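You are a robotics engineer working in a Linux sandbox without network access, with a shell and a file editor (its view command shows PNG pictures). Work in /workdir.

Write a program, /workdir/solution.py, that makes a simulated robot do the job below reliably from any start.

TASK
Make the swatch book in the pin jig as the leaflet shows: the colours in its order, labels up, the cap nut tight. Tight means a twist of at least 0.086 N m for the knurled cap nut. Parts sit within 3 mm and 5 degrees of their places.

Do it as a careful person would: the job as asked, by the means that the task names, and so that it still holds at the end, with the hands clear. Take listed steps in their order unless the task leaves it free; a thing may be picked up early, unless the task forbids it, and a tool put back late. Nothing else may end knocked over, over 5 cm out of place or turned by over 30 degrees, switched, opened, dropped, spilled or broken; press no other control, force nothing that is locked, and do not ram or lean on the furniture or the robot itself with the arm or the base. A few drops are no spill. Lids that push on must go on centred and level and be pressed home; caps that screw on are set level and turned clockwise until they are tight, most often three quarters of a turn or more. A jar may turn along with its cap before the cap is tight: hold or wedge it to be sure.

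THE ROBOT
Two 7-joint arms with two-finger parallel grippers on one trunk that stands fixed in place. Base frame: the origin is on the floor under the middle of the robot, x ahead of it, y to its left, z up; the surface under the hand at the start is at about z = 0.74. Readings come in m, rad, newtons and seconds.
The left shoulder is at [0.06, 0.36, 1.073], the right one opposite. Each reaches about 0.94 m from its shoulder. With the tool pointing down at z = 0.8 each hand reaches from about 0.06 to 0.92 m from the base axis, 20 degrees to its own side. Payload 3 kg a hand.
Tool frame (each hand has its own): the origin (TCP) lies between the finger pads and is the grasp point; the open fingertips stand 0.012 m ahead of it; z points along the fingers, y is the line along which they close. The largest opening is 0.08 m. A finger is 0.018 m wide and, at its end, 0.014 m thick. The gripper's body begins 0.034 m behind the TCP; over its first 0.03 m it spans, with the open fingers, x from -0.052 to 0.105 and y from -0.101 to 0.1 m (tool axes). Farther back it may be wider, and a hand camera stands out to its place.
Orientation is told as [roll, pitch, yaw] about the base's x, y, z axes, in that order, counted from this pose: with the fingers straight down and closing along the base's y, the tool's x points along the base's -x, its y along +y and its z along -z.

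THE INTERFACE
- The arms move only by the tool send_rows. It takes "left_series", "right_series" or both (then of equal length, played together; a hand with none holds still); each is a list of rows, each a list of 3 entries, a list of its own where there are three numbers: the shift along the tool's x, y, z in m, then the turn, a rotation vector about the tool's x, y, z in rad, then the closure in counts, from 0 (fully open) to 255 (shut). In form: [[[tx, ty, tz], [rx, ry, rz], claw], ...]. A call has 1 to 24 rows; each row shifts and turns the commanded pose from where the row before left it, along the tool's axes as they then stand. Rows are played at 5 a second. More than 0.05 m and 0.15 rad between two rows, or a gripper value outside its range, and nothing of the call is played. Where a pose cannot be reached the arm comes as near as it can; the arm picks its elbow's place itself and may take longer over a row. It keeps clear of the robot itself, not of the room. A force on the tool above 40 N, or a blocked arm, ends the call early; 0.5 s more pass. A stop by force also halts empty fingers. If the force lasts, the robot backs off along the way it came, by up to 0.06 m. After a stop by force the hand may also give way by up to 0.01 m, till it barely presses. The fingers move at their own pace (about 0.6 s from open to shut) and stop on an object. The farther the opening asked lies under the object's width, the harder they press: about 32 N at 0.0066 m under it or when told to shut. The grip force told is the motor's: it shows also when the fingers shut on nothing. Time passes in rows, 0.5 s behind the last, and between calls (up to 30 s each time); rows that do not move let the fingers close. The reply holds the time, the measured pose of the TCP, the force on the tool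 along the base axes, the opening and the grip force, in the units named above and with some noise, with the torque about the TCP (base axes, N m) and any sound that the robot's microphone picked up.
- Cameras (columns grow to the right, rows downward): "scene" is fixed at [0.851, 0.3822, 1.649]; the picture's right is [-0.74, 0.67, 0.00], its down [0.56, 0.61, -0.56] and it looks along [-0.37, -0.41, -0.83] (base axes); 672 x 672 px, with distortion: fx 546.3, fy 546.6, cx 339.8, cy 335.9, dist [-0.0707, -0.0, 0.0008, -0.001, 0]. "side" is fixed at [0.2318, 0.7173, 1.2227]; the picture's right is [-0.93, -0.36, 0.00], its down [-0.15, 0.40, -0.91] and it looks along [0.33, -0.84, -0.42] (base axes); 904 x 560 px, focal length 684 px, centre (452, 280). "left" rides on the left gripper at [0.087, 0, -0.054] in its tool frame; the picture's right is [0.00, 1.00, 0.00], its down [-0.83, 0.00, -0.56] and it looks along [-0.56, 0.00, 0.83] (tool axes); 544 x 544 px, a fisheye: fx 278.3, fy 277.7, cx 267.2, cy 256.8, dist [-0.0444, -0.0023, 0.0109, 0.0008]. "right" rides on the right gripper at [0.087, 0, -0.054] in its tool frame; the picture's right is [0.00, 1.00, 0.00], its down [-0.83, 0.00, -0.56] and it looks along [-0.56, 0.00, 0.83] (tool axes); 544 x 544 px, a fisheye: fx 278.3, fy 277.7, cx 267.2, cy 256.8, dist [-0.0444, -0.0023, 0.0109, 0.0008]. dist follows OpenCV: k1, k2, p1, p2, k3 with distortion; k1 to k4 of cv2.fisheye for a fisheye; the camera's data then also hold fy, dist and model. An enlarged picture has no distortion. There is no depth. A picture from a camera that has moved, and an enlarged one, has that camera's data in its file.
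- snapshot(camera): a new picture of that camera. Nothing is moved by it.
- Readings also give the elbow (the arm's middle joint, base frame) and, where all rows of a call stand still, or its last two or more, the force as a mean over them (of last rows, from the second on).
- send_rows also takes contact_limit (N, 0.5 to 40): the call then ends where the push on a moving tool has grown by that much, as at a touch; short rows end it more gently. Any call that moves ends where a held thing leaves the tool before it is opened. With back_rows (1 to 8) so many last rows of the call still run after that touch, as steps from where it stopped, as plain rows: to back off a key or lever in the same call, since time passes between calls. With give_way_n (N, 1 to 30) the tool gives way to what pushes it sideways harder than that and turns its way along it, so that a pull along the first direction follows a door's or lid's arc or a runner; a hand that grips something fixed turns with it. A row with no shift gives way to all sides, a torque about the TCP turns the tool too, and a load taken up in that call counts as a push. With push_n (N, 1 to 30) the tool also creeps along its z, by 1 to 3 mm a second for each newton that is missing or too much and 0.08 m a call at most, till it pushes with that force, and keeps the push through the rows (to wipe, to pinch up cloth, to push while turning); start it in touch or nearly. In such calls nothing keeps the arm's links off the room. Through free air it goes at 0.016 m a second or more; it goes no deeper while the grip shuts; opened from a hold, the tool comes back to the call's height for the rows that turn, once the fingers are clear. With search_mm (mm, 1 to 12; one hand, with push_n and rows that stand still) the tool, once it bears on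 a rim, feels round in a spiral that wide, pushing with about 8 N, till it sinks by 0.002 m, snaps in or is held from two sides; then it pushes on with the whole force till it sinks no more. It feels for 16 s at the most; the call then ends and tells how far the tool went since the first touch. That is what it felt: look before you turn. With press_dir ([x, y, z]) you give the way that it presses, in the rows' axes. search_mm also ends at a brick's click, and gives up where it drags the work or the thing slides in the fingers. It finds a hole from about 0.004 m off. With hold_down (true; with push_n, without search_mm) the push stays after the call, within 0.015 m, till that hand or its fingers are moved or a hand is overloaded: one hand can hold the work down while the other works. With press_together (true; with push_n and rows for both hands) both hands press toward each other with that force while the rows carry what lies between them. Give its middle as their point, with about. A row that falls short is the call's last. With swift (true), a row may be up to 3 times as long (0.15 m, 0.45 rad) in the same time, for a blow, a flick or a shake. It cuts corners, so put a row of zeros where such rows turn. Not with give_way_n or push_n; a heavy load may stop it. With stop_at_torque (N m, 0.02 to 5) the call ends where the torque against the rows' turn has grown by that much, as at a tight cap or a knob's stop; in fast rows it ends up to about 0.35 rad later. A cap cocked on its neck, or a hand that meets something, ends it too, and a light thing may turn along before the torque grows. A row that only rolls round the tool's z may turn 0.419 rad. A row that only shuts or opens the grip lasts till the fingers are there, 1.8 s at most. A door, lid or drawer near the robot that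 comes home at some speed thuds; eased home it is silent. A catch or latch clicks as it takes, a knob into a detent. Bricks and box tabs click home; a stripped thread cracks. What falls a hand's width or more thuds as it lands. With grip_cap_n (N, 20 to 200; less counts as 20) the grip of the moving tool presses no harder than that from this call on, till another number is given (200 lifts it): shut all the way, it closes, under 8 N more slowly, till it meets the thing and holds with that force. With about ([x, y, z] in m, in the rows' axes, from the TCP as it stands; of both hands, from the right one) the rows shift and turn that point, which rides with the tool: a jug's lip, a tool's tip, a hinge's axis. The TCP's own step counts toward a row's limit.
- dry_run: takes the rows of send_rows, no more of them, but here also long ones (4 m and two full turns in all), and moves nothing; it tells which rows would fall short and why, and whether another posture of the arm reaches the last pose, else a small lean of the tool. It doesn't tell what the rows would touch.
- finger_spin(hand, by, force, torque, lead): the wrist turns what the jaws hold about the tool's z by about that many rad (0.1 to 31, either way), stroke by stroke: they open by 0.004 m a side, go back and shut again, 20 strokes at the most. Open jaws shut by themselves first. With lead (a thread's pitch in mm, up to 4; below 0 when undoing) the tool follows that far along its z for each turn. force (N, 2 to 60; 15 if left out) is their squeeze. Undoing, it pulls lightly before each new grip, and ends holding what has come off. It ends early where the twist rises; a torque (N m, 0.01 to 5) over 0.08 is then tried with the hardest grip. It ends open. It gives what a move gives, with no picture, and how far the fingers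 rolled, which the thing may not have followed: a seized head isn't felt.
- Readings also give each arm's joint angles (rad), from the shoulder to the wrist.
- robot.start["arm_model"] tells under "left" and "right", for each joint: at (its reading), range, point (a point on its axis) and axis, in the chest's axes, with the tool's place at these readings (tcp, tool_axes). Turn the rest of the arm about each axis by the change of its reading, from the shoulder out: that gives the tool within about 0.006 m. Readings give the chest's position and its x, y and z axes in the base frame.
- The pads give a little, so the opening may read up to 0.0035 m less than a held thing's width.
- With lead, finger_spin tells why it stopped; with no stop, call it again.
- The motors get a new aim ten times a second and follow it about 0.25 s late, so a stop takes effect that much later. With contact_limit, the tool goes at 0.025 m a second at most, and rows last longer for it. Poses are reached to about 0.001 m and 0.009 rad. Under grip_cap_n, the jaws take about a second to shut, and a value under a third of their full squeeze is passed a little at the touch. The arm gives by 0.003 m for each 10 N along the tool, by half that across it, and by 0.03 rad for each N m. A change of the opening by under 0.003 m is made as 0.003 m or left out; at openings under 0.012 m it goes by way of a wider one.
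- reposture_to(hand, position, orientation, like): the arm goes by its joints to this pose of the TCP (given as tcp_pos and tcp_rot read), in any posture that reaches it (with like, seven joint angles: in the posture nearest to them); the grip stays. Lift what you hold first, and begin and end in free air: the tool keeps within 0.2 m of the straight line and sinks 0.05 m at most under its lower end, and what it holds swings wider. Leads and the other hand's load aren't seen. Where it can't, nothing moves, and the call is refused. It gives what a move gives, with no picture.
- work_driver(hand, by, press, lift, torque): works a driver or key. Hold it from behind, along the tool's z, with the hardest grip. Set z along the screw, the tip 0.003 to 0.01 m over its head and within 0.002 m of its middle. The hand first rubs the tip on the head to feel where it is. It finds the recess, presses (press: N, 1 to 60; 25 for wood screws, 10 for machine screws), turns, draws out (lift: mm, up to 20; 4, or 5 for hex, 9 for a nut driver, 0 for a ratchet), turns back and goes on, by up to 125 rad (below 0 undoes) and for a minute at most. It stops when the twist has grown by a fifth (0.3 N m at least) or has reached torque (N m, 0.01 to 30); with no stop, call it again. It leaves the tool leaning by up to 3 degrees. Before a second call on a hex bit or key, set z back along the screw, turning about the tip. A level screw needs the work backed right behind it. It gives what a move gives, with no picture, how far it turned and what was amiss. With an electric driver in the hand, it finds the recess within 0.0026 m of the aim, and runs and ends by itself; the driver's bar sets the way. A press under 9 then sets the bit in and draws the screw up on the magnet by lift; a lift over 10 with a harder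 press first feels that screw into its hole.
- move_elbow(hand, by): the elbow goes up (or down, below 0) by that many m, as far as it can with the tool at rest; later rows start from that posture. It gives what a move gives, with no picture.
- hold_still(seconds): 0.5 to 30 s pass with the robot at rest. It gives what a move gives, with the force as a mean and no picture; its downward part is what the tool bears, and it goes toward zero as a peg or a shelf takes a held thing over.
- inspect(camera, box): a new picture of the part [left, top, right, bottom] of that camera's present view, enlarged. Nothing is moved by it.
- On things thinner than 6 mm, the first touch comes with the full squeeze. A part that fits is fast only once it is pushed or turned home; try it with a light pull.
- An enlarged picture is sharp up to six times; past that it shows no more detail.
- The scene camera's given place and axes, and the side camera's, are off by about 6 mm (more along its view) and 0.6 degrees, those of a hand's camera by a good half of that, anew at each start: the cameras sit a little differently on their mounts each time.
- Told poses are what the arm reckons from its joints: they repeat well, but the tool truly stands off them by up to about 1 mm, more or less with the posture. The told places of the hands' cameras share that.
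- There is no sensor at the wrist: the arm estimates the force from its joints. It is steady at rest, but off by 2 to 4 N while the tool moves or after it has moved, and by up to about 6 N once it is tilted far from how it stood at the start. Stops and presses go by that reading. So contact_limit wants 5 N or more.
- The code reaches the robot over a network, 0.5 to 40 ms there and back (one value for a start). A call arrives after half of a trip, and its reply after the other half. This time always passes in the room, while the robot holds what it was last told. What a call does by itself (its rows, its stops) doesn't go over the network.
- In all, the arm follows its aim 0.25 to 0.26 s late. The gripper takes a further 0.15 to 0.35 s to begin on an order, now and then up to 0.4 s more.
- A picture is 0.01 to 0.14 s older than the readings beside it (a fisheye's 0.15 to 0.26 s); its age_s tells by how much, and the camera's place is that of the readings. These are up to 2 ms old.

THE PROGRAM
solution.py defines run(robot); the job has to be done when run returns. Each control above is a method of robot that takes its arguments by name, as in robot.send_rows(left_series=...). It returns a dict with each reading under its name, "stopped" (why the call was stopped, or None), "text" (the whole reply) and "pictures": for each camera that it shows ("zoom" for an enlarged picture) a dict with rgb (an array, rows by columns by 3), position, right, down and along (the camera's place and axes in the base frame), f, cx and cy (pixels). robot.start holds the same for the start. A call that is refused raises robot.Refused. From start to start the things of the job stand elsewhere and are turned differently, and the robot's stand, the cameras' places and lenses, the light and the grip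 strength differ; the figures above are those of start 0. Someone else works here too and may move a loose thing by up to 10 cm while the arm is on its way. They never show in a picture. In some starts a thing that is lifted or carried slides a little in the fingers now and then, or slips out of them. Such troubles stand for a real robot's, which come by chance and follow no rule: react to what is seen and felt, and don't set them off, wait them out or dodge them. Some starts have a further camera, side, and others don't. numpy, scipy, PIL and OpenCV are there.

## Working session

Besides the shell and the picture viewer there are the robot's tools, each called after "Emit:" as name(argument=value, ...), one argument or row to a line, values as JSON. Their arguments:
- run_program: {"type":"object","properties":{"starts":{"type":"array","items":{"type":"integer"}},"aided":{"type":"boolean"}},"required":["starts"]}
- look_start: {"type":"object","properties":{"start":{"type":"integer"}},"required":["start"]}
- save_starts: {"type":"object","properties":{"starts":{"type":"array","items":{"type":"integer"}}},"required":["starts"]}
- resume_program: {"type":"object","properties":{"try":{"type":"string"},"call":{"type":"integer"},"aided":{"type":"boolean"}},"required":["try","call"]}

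Start 0 reads:
t: 0.0
left_tcp_pos: [0.4788, 0.0817, 1.0347]
left_tcp_rot: [0.0, -0.002, 0.0]
left_ft_force: [0.0, 0.0, 0.0]
left_wrist_torque: [0.0, 0.0, 0.0]
left_gripper_width: 0.0799
left_grip_force: 0.1
left_joint angles: [0.51, -0.093, 0.077, 2.276, 0.009, 0.956, 0.581]
left_elbow: [0.1031, 0.3291, 1.3951]
right_tcp_pos: [0.4892, -0.3844, 1.0748]
right_tcp_rot: [0.0, 0.0, 0.0]
right_ft_force: [0.0, 0.0, 0.0]
right_wrist_torque: [0.0, 0.0, 0.0]
right_gripper_width: 0.0799
right_grip_force: 0.1
right_joint angles: [-0.052, -0.358, -0.003, 2.44, -0.002, 1.059, -0.056]
right_elbow: [0.027, -0.3589, 1.398]
chest position: [0.0002, 0.0002, 1.0729]
chest axes: [[1.0, 0.0, 0.0], [0.0, 1.0, 0.0], [0.0, 0.0, 1.0]]
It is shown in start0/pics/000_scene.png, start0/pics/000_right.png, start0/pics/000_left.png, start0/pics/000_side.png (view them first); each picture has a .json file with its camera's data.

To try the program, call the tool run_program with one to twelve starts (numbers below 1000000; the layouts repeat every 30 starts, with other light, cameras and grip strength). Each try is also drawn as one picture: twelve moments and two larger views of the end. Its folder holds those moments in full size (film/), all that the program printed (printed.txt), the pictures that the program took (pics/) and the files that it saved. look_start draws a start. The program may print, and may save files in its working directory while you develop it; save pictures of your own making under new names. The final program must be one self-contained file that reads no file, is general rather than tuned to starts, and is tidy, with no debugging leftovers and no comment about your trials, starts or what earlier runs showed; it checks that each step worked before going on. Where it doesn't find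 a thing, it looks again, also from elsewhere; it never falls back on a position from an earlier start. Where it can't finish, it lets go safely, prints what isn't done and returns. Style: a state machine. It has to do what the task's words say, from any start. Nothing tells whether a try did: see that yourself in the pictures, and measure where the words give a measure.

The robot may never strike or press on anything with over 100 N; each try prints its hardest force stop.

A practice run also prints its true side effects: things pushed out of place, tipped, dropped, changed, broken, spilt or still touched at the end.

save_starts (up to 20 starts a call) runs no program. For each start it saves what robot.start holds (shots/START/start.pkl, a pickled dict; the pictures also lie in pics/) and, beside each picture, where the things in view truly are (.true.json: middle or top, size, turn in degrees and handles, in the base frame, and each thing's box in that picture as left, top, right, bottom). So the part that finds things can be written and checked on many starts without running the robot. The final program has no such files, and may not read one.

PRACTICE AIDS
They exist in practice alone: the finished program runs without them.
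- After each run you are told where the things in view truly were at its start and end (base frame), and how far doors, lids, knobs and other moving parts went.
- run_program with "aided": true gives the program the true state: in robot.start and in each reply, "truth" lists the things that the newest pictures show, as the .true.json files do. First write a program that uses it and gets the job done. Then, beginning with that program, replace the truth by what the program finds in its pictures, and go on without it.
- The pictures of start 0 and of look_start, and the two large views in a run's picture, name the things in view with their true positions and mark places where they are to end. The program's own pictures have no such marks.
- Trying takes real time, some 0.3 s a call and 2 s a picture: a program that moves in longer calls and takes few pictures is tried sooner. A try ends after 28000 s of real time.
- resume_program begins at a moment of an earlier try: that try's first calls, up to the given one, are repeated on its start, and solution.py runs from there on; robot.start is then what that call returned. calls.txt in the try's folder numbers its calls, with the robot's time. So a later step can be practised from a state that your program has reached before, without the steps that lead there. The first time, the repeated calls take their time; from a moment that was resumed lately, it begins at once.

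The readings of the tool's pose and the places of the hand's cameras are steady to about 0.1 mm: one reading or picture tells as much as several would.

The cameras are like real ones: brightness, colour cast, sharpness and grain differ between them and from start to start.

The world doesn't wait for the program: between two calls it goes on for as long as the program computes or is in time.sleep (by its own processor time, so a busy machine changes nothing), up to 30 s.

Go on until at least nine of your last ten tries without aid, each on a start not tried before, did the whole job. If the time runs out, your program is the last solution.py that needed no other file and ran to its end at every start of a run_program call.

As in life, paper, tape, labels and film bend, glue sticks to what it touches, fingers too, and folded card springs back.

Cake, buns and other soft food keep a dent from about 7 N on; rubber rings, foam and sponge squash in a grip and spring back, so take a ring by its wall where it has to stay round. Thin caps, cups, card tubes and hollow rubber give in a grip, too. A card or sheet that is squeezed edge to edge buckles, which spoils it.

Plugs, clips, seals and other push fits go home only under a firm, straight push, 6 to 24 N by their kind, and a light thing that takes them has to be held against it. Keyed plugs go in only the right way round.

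```bash
cd /workdir; ls -laR . | head -60; for f in start0/pics/*.json; do echo $f; cat $f; echo; done; nproc; free -g; python3 -c "import cv2, numpy, scipy; print(cv2.__version__, numpy.__version__, scipy.__version__)"
```

```text
.:
total 16
drwxr-xr-x  4 agent agent 4096 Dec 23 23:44 .
drwxr-xr-x 22 root  root  4096 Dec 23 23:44 ..
drwxr-xr-x  2 agent agent 4096 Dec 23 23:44 pics
drwxr-xr-x  3 agent agent 4096 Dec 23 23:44 start0

./pics:
total 8
drwxr-xr-x 2 agent agent 4096 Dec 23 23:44 .
drwxr-xr-x 4 agent agent 4096 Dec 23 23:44 ..

./start0:
total 12
drwxr-xr-x 3 agent agent 4096 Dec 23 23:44 .
drwxr-xr-x 4 agent agent 4096 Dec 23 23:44 ..
drwxr-xr-x 2 agent agent 4096 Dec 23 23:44 pics

./start0/pics:
total 2364
drwxr-xr-x 2 agent agent   4096 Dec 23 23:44 .
drwxr-xr-x 3 agent agent   4096 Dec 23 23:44 ..
-rw-r--r-- 1 agent agent    274 Jan  1  1970 000_left.json
-rw-r--r-- 1 agent agent 420643 Jan  1  1970 000_left.png
-rw-r--r-- 1 agent agent    275 Jan  1  1970 000_right.json
-rw-r--r-- 1 agent agent 422834 Jan  1  1970 000_right.png
-rw-r--r-- 1 agent agent    272 Jan  1  1970 000_scene.json
-rw-r--r-- 1 agent agent 717423 Jan  1  1970 000_scene.png
-rw-r--r-- 1 agent agent    197 Jan  1  1970 000_side.json
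-rw-r--r-- 1 agent agent 827330 Jan  1  1970 000_side.png
start0/pics/000_left.json
{"position": [0.3919, 0.0822, 1.0877], "right": [0.0015, 1.0, -0.0009], "down": [0.8267, -0.0008, 0.5627], "along": [0.5627, -0.0016, -0.8267], "f": 278.3, "cx": 267.2, "cy": 256.8, "fy": 277.7, "dist": [-0.0444, -0.0023, 0.0109, 0.0008], "model": "fisheye", "age_s": 0.226}
start0/pics/000_right.json
{"position": [0.4024, -0.3855, 1.1286], "right": [0.0019, 1.0, -0.0008], "down": [0.8274, -0.0011, 0.5617], "along": [0.5617, -0.0018, -0.8274], "f": 278.3, "cx": 267.2, "cy": 256.8, "fy": 277.7, "dist": [-0.0444, -0.0023, 0.0109, 0.0008], "model": "fisheye", "age_s": 0.181}
start0/pics/000_scene.json
{"position": [0.851, 0.3822, 1.649], "right": [-0.7408, 0.6717, 0.0], "down": [0.5574, 0.6147, -0.5582], "along": [-0.3749, -0.4135, -0.8297], "f": 546.3, "cx": 339.8, "cy": 335.9, "fy": 546.6, "dist": [-0.0707, -0.0, 0.0008, -0.001, 0], "model": "radial", "age_s": 0.021}
start0/pics/000_side.json
{"position": [0.2318, 0.7173, 1.2227], "right": [-0.9325, -0.361, 0.0], "down": [-0.1529, 0.395, -0.9058], "along": [0.3271, -0.8447, -0.4236], "f": 683.5, "cx": 452.0, "cy": 280.0, "age_s": 0.016}
2
               total        used        free      shared  buff/cache   available
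Mem:               3           0           3           0           0           3
Swap:              0           0           0
4.12.0 2.3.5 1.16.1
```

View /workdir/start0/pics/000_scene.png

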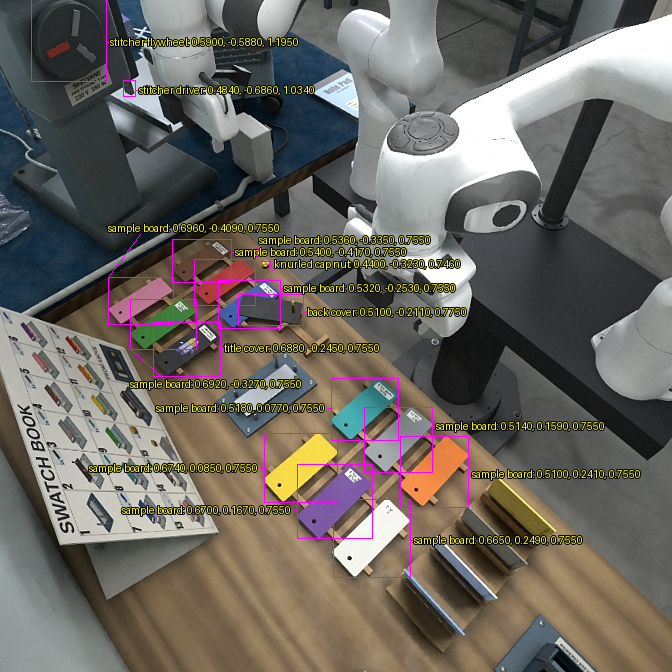

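View /workdir/start0/pics/000_right.png

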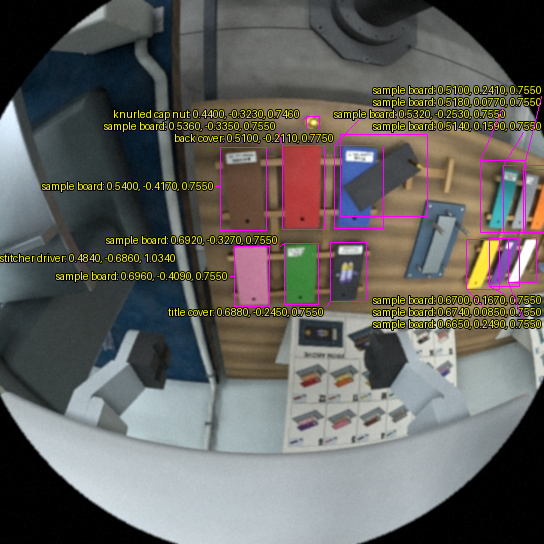

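View /workdir/start0/pics/000_left.png

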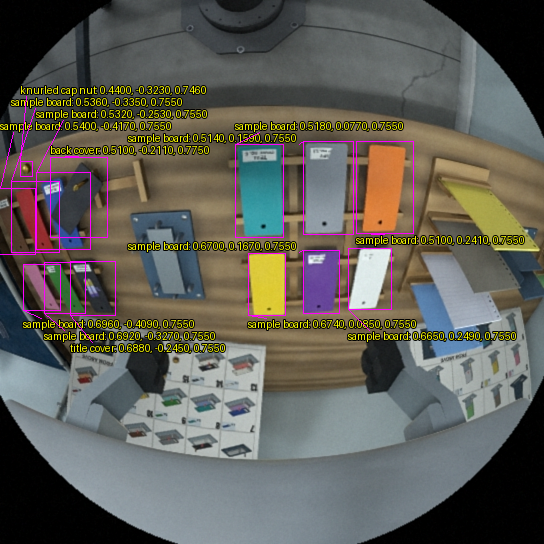

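View /workdir/start0/pics/000_side.png

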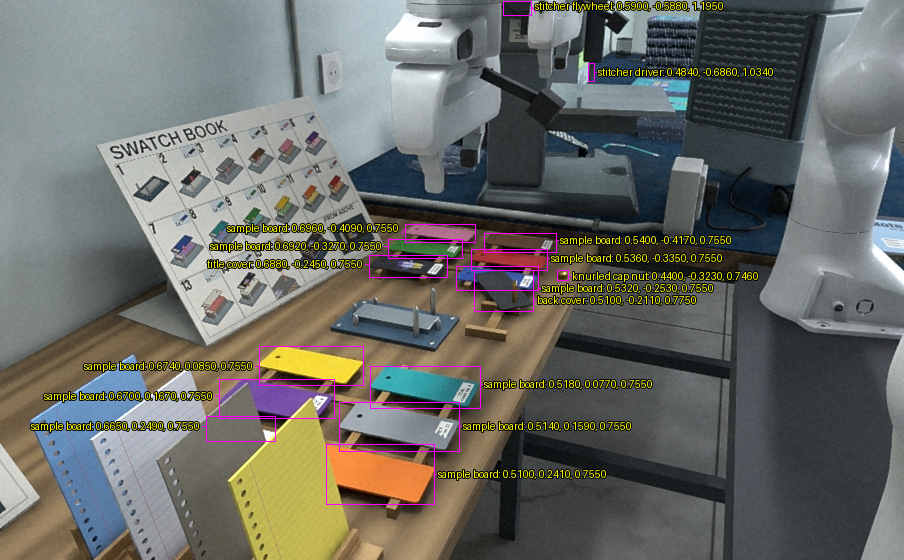

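Emit:
save_starts(
  starts=[0,1,2,3,4,5,6,7,8,9,10,11,12,13,14,15,16,17,18,19],
)

```text
shots/0: start.pkl, pics/000_scene.true.json, pics/000_right.true.json, pics/000_left.true.json, pics/000_side.true.json
shots/1: start.pkl, pics/000_scene.true.json, pics/000_right.true.json, pics/000_left.true.json, pics/000_side.true.json
shots/2: start.pkl, pics/000_scene.true.json, pics/000_right.true.json, pics/000_left.true.json, pics/000_side.true.json
shots/3: start.pkl, pics/000_scene.true.json, pics/000_right.true.json, pics/000_left.true.json, pics/000_side.true.json
shots/4: start.pkl, pics/000_scene.true.json, pics/000_right.true.json, pics/000_left.true.json, pics/000_side.true.json
shots/5: start.pkl, pics/000_scene.true.json, pics/000_right.true.json, pics/000_left.true.json, pics/000_side.true.json
shots/6: start.pkl, pics/000_scene.true.json, pics/000_right.true.json, pics/000_left.true.json, pics/000_side.true.json
shots/7: start.pkl, pics/000_scene.true.json, pics/000_right.true.json, pics/000_left.true.json, pics/000_side.true.json
shots/8: start.pkl, pics/000_scene.true.json, pics/000_right.true.json, pics/000_left.true.json, pics/000_side.true.json
shots/9: start.pkl, pics/000_scene.true.json, pics/000_right.true.json, pics/000_left.true.json, pics/000_side.true.json
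shots/10: start.pkl, pics/000_scene.true.json, pics/000_right.true.json, pics/000_left.true.json, pics/000_side.true.json
shots/11: start.pkl, pics/000_scene.true.json, pics/000_right.true.json, pics/000_left.true.json, pics/000_side.true.json
shots/12: start.pkl, pics/000_scene.true.json, pics/000_right.true.json, pics/000_left.true.json, pics/000_side.true.json
shots/13: start.pkl, pics/000_scene.true.json, pics/000_right.true.json, pics/000_left.true.json, pics/000_side.true.json
shots/14: start.pkl, pics/000_scene.true.json, pics/000_right.true.json, pics/000_left.true.json, pics/000_side.true.json
shots/15: start.pkl, pics/000_scene.true.json, pics/000_right.true.json, pics/000_left.true.json, pics/000_side.true.json
shots/16: start.pkl, pics/000_scene.true.json, pics/000_right.true.json, pics/000_left.true.json, pics/000_side.true.json
shots/17: start.pkl, pics/000_scene.true.json, pics/000_right.true.json, pics/000_left.true.json, pics/000_side.true.json
shots/18: start.pkl, pics/000_scene.true.json, pics/000_right.true.json, pics/000_left.true.json, pics/000_side.true.json
shots/19: start.pkl, pics/000_scene.true.json, pics/000_right.true.json, pics/000_left.true.json, pics/000_side.true.json
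```

Emit:
save_starts(
  starts=[20,21,22,23,24,25,26,27,28,29],
)

```text
shots/20: start.pkl, pics/000_scene.true.json, pics/000_right.true.json, pics/000_left.true.json, pics/000_side.true.json
shots/21: start.pkl, pics/000_scene.true.json, pics/000_right.true.json, pics/000_left.true.json, pics/000_side.true.json
shots/22: start.pkl, pics/000_scene.true.json, pics/000_right.true.json, pics/000_left.true.json, pics/000_side.true.json
shots/23: start.pkl, pics/000_scene.true.json, pics/000_right.true.json, pics/000_left.true.json, pics/000_side.true.json
shots/24: start.pkl, pics/000_scene.true.json, pics/000_right.true.json, pics/000_left.true.json, pics/000_side.true.json
shots/25: start.pkl, pics/000_scene.true.json, pics/000_right.true.json, pics/000_left.true.json, pics/000_side.true.json
shots/26: start.pkl, pics/000_scene.true.json, pics/000_right.true.json, pics/000_left.true.json, pics/000_side.true.json
shots/27: start.pkl, pics/000_scene.true.json, pics/000_right.true.json, pics/000_left.true.json, pics/000_side.true.json
shots/28: start.pkl, pics/000_scene.true.json, pics/000_right.true.json, pics/000_left.true.json, pics/000_side.true.json
shots/29: start.pkl, pics/000_scene.true.json, pics/000_right.true.json, pics/000_left.true.json, pics/000_side.true.json
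```

```bash
cd /workdir; ls shots/0/pics; cat shots/0/pics/000_scene.true.json; python3 -c "
import pickle
d=pickle.load(open('shots/0/start.pkl','rb'))
for k,v in d.items():
    if k=='pictures':
        for c,p in v.items(): print(c,{a:(b if a!='rgb' else b.shape) for a,b in p.items()})
    else: print(k,':',v)
"
```

```text
000_left.json
000_left.png
000_left.true.json
000_right.json
000_right.png
000_right.true.json
000_scene.json
000_scene.png
000_scene.true.json
000_side.json
000_side.png
000_side.true.json
{"time_s": 0.0, "things": [{"name": "back cover", "centre": [0.51, -0.211, 0.775], "size": [0.052, 0.125, 0.039], "yaw": 39.0, "tilt": 2, "foot_top_z": [0.753, 0.797], "box": [238, 294, 303, 325]}, {"name": "sample board", "centre": [0.514, 0.159, 0.755], "size": [0.052, 0.125, 0.002], "yaw": -87.0, "tilt": 0, "foot_top_z": [0.754, 0.756], "box": [364, 407, 432, 472]}, {"name": "sample board", "centre": [0.54, -0.417, 0.755], "size": [0.052, 0.125, 0.002], "yaw": -87.0, "tilt": 0, "foot_top_z": [0.754, 0.756], "box": [172, 239, 231, 282]}, {"name": "sample board", "centre": [0.696, -0.409, 0.755], "size": [0.052, 0.125, 0.002], "yaw": -89.0, "tilt": 0, "foot_top_z": [0.754, 0.756], "box": [108, 277, 173, 324]}, {"name": "sample board", "centre": [0.67, 0.167, 0.755], "size": [0.052, 0.125, 0.002], "yaw": -86.0, "tilt": 0, "foot_top_z": [0.754, 0.756], "box": [297, 464, 372, 538]}, {"name": "sample board", "centre": [0.532, -0.253, 0.755], "size": [0.052, 0.125, 0.002], "yaw": -88.0, "tilt": 0, "foot_top_z": [0.754, 0.756], "box": [218, 280, 280, 328]}, {"name": "sample board", "centre": [0.518, 0.077, 0.755], "size": [0.052, 0.125, 0.002], "yaw": -88.0, "tilt": 0, "foot_top_z": [0.754, 0.756], "box": [331, 378, 398, 440]}, {"name": "sample board", "centre": [0.692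, -0.327, 0.755], "size": [0.052, 0.125, 0.002], "yaw": -86.0, "tilt": 0, "foot_top_z": [0.754, 0.756], "box": [130, 299, 196, 349]}, {"name": "sample board", "centre": [0.674, 0.085, 0.755], "size": [0.052, 0.125, 0.002], "yaw": -88.0, "tilt": 0, "foot_top_z": [0.754, 0.756], "box": [264, 433, 337, 502]}, {"name": "sample board", "centre": [0.51, 0.241, 0.755], "size": [0.052, 0.125, 0.002], "yaw": -87.0, "tilt": 0, "foot_top_z": [0.754, 0.756], "box": [400, 436, 468, 507]}, {"name": "sample board", "centre": [0.536, -0.335, 0.755], "size": [0.052, 0.125, 0.002], "yaw": -87.0, "tilt": 0, "foot_top_z": [0.754, 0.756], "box": [194, 259, 255, 305]}, {"name": "sample board", "centre": [0.665, 0.249, 0.755], "size": [0.052, 0.125, 0.002], "yaw": -88.0, "tilt": 0, "foot_top_z": [0.754, 0.756], "box": [333, 499, 410, 577]}, {"name": "title cover", "centre": [0.688, -0.245, 0.755], "size": [0.052, 0.125, 0.002], "yaw": -87.0, "tilt": 0, "foot_top_z": [0.754, 0.756], "box": [153, 322, 220, 376]}, {"name": "knurled cap nut", "centre": [0.44, -0.323, 0.746], "size": [0.018, 0.018, 0.012], "yaw": 71.0, "tilt": 0, "foot_top_z": [0.74, 0.751], "box": [261, 261, 270, 269]}, {"name": "stitcher flywheel", "centre": [0.59, -0.588, 1.195], "moves": "turns", "axis": [0.18, -0.98, 0.0], "pivot": [0.59, -0.588, 1.195], "now": -0.0, "shut_open": [0.0, 360.0], "box": [31, -2, 106, 81]}, {"name": "stitcher driver", "centre": [0.484, -0.686, 1.034], "moves": "slides", "axis": [0.0, 0.0, -1.0], "now": -0.0, "shut_open": [0.0, 0.028], "box": [123, 80, 135, 96]}]}stopped : None
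text : t: 0.0
left_tcp_pos: [0.4788, 0.0817, 1.0347]
left_tcp_rot: [0.0, -0.002, 0.0]
left_ft_force: [0.0, 0.0, 0.0]
left_wrist_torque: [0.0, 0.0, 0.0]
left_gripper_width: 0.0799
left_grip_force: 0.1
left_joint angles: [0.51, -0.093, 0.077, 2.276, 0.009, 0.956, 0.581]
left_elbow: [0.1031, 0.3291, 1.3951]
right_tcp_pos: [0.4892, -0.3844, 1.0748]
right_tcp_rot: [0.0, 0.0, 0.0]
right_ft_force: [0.0, 0.0, 0.0]
right_wrist_torque: [0.0, 0.0, 0.0]
right_gripper_width: 0.0799
right_grip_force: 0.1
right_joint angles: [-0.052, -0.358, -0.003, 2.44, -0.002, 1.059, -0.056]
right_elbow: [0.027, -0.3589, 1.398]
chest position: [0.0002, 0.0002, 1.0729]
chest axes: [[1.0, 0.0, 0.0], [0.0, 1.0, 0.0], [0.0, 0.0, 1.0]]
t : 0.0
left_tcp_pos : [0.4788, 0.0817, 1.0347]
left_tcp_rot : [0.0, -0.002, 0.0]
left_ft_force : [0.0, 0.0, 0.0]
left_wrist_torque : [0.0, 0.0, 0.0]
left_gripper_width : 0.0799
left_grip_force : 0.1
left_joint angles : [0.51, -0.093, 0.077, 2.276, 0.009, 0.956, 0.581]
left_elbow : [0.1031, 0.3291, 1.3951]
right_tcp_pos : [0.4892, -0.3844, 1.0748]
right_tcp_rot : [0.0, 0.0, 0.0]
right_ft_force : [0.0, 0.0, 0.0]
right_wrist_torque : [0.0, 0.0, 0.0]
right_gripper_width : 0.0799
right_grip_force : 0.1
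right_joint angles : [-0.052, -0.358, -0.003, 2.44, -0.002, 1.059, -0.056]
right_elbow : [0.027, -0.3589, 1.398]
chest position : [0.0002, 0.0002, 1.0729]
chest axes : [[1.0, 0.0, 0.0], [0.0, 1.0, 0.0], [0.0, 0.0, 1.0]]
scene {'position': array([0.851 , 0.3822, 1.649 ]), 'right': array([-0.7408,  0.6717,  0.    ]), 'down': array([ 0.5574,  0.6147, -0.5582]), 'along': array([-0.3749, -0.4135, -0.8297]), 'f': 546.3, 'cx': 339.8, 'cy': 335.9, 'fy': 546.6, 'dist': array([-0.0707, -0.    ,  0.0008, -0.001 ,  0.    ]), 'model': 'radial', 'age_s': 0.021, 'rgb': (672, 672, 3)}
right {'position': array([ 0.4024, -0.3855,  1.1286]), 'right': array([ 1.9e-03,  1.0e+00, -8.0e-04]), 'down': array([ 0.8274, -0.0011,  0.5617]), 'along': array([ 0.5617, -0.0018, -0.8274]), 'f': 278.3, 'cx': 267.2, 'cy': 256.8, 'fy': 277.7, 'dist': array([-0.0444, -0.0023,  0.0109,  0.0008]), 'model': 'fisheye', 'age_s': 0.181, 'rgb': (544, 544, 3)}
left {'position': array([0.3919, 0.0822, 1.0877]), 'right': array([ 1.5e-03,  1.0e+00, -9.0e-04]), 'down': array([ 8.267e-01, -8.000e-04,  5.627e-01]), 'along': array([ 0.5627, -0.0016, -0.8267]), 'f': 278.3, 'cx': 267.2, 'cy': 256.8, 'fy': 277.7, 'dist': array([-0.0444, -0.0023,  0.0109,  0.0008]), 'model': 'fisheye', 'age_s': 0.226, 'rgb': (544, 544, 3)}
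side {'position': array([0.2318, 0.7173, 1.2227]), 'right': array([-0.9325, -0.361 ,  0.    ]), 'down': array([-0.1529,  0.395 , -0.9058]), 'along': array([ 0.3271, -0.8447, -0.4236]), 'f': 683.5, 'cx': 452.0, 'cy': 280.0, 'age_s': 0.016, 'rgb': (560, 904, 3)}
arm_model : {'left': {'at': [0.50929, -0.09233, 0.0761, 2.27643, 0.0082, 0.95574, 0.58067], 'range': [[-2.86234, 2.86234], [-1.72788, 1.72788], [-2.86234, 2.86234], [0.10472, 3.03687], [-2.86234, 2.86234], [-0.57596, 3.12414], [-3.64774, 2.07694]], 'point': [[0.06, 0.36, 0.0], [0.06, 0.36, 0.0], [0.0346, 0.3742, 0.3147], [0.103, 0.3288, 0.3222], [0.405, 0.1301, 0.1685], [0.405, 0.1301, 0.1685], [0.4787, 0.0818, 0.0617]], 'axis': [[0.0, 0.0, -1.0], [0.4876, 0.8731, 0.0], [0.0804, -0.0449, -0.9957], [0.5522, 0.8337, 0.007], [-0.6838, 0.4481, 0.5759], [0.5483, 0.8363, 0.0003], [-0.0014, 0.0006, 1.0]], 'slides': [False, False, False, False, False, False, False], 'tcp': [0.4788, 0.0817, -0.0383], 'tool_axes': [[-1.0, -0.0003, -0.0014], [-0.0003, 1.0, -0.0006], [0.0014, -0.0006, -1.0]]}, 'right': {'at': [-0.05253, -0.35709, -0.00401, 2.43945, -0.00175, 1.05924, -0.05533], 'range': [[-2.86234, 2.86234], [-1.72788, 1.72788], [-2.86234, 2.86234], [0.10472, 3.03687], [-2.86234, 2.86234], [-0.57596, 3.12414], [-3.64774, 2.07694]], 'point': [[0.06, -0.36, 0.0], [0.06, -0.36, 0.0], [-0.0503, -0.3542, 0.2961], [0.0269, -0.3586, 0.3249], [0.4015, -0.3795, 0.2088], [0.4015, -0.3795, 0.2088], [0.4894, -0.3844, 0.1018]], 'axis': [[0.0, 0.0, 1.0], [0.0525, 0.9986, 0.0], [-0.349, 0.0184, 0.9369], [0.0562, 0.9984, 0.0014], [0.8706, -0.0483, -0.4896], [0.0554, 0.9985, -0.0001], [-0.0001, -0.0001, -1.0]], 'slides': [False, False, False, False, False, False, False], 'tcp': [0.4894, -0.3844, 0.0018], 'tool_axes': [[-1.0, 0.0, 0.0001], [0.0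, 1.0, -0.0001], [-0.0001, -0.0001, -1.0]]}}
```

```bash
cd /workdir; mkdir -p v; cat > mont.py <<'E'
import cv2,numpy as np,sys
def mont(ims,cols,out,size=None):
    ims=[cv2.imread(i) if isinstance(i,str) else i for i in ims]
    if size: ims=[cv2.resize(i,size,interpolation=cv2.INTER_AREA if i.shape[1]>size[0] else cv2.INTER_CUBIC) for i in ims]
    h=max(i.shape[0] for i in ims);w=max(i.shape[1] for i in ims)
    rows=(len(ims)+cols-1)//cols
    M=np.zeros((rows*h,cols*w,3),np.uint8)
    for k,i in enumerate(ims):
        if i.ndim==2: i=cv2.cvtColor(i,cv2.COLOR_GRAY2BGR)
        M[k//cols*h:k//cols*h+i.shape[0],k%cols*w:k%cols*w+i.shape[1]]=i
    cv2.imwrite(out,M)
if __name__=='__main__':
    mont(sys.argv[3:],int(sys.argv[2]),sys.argv[1])
E
python3 -c "
from mont import *
mont([f'shots/{i}/pics/000_scene.png' for i in range(1,7)],3,'v/a.png')
mont([f'shots/{i}/pics/000_scene.png' for i in range(7,13)],3,'v/b.png')
"
```

```text
(no output)
```

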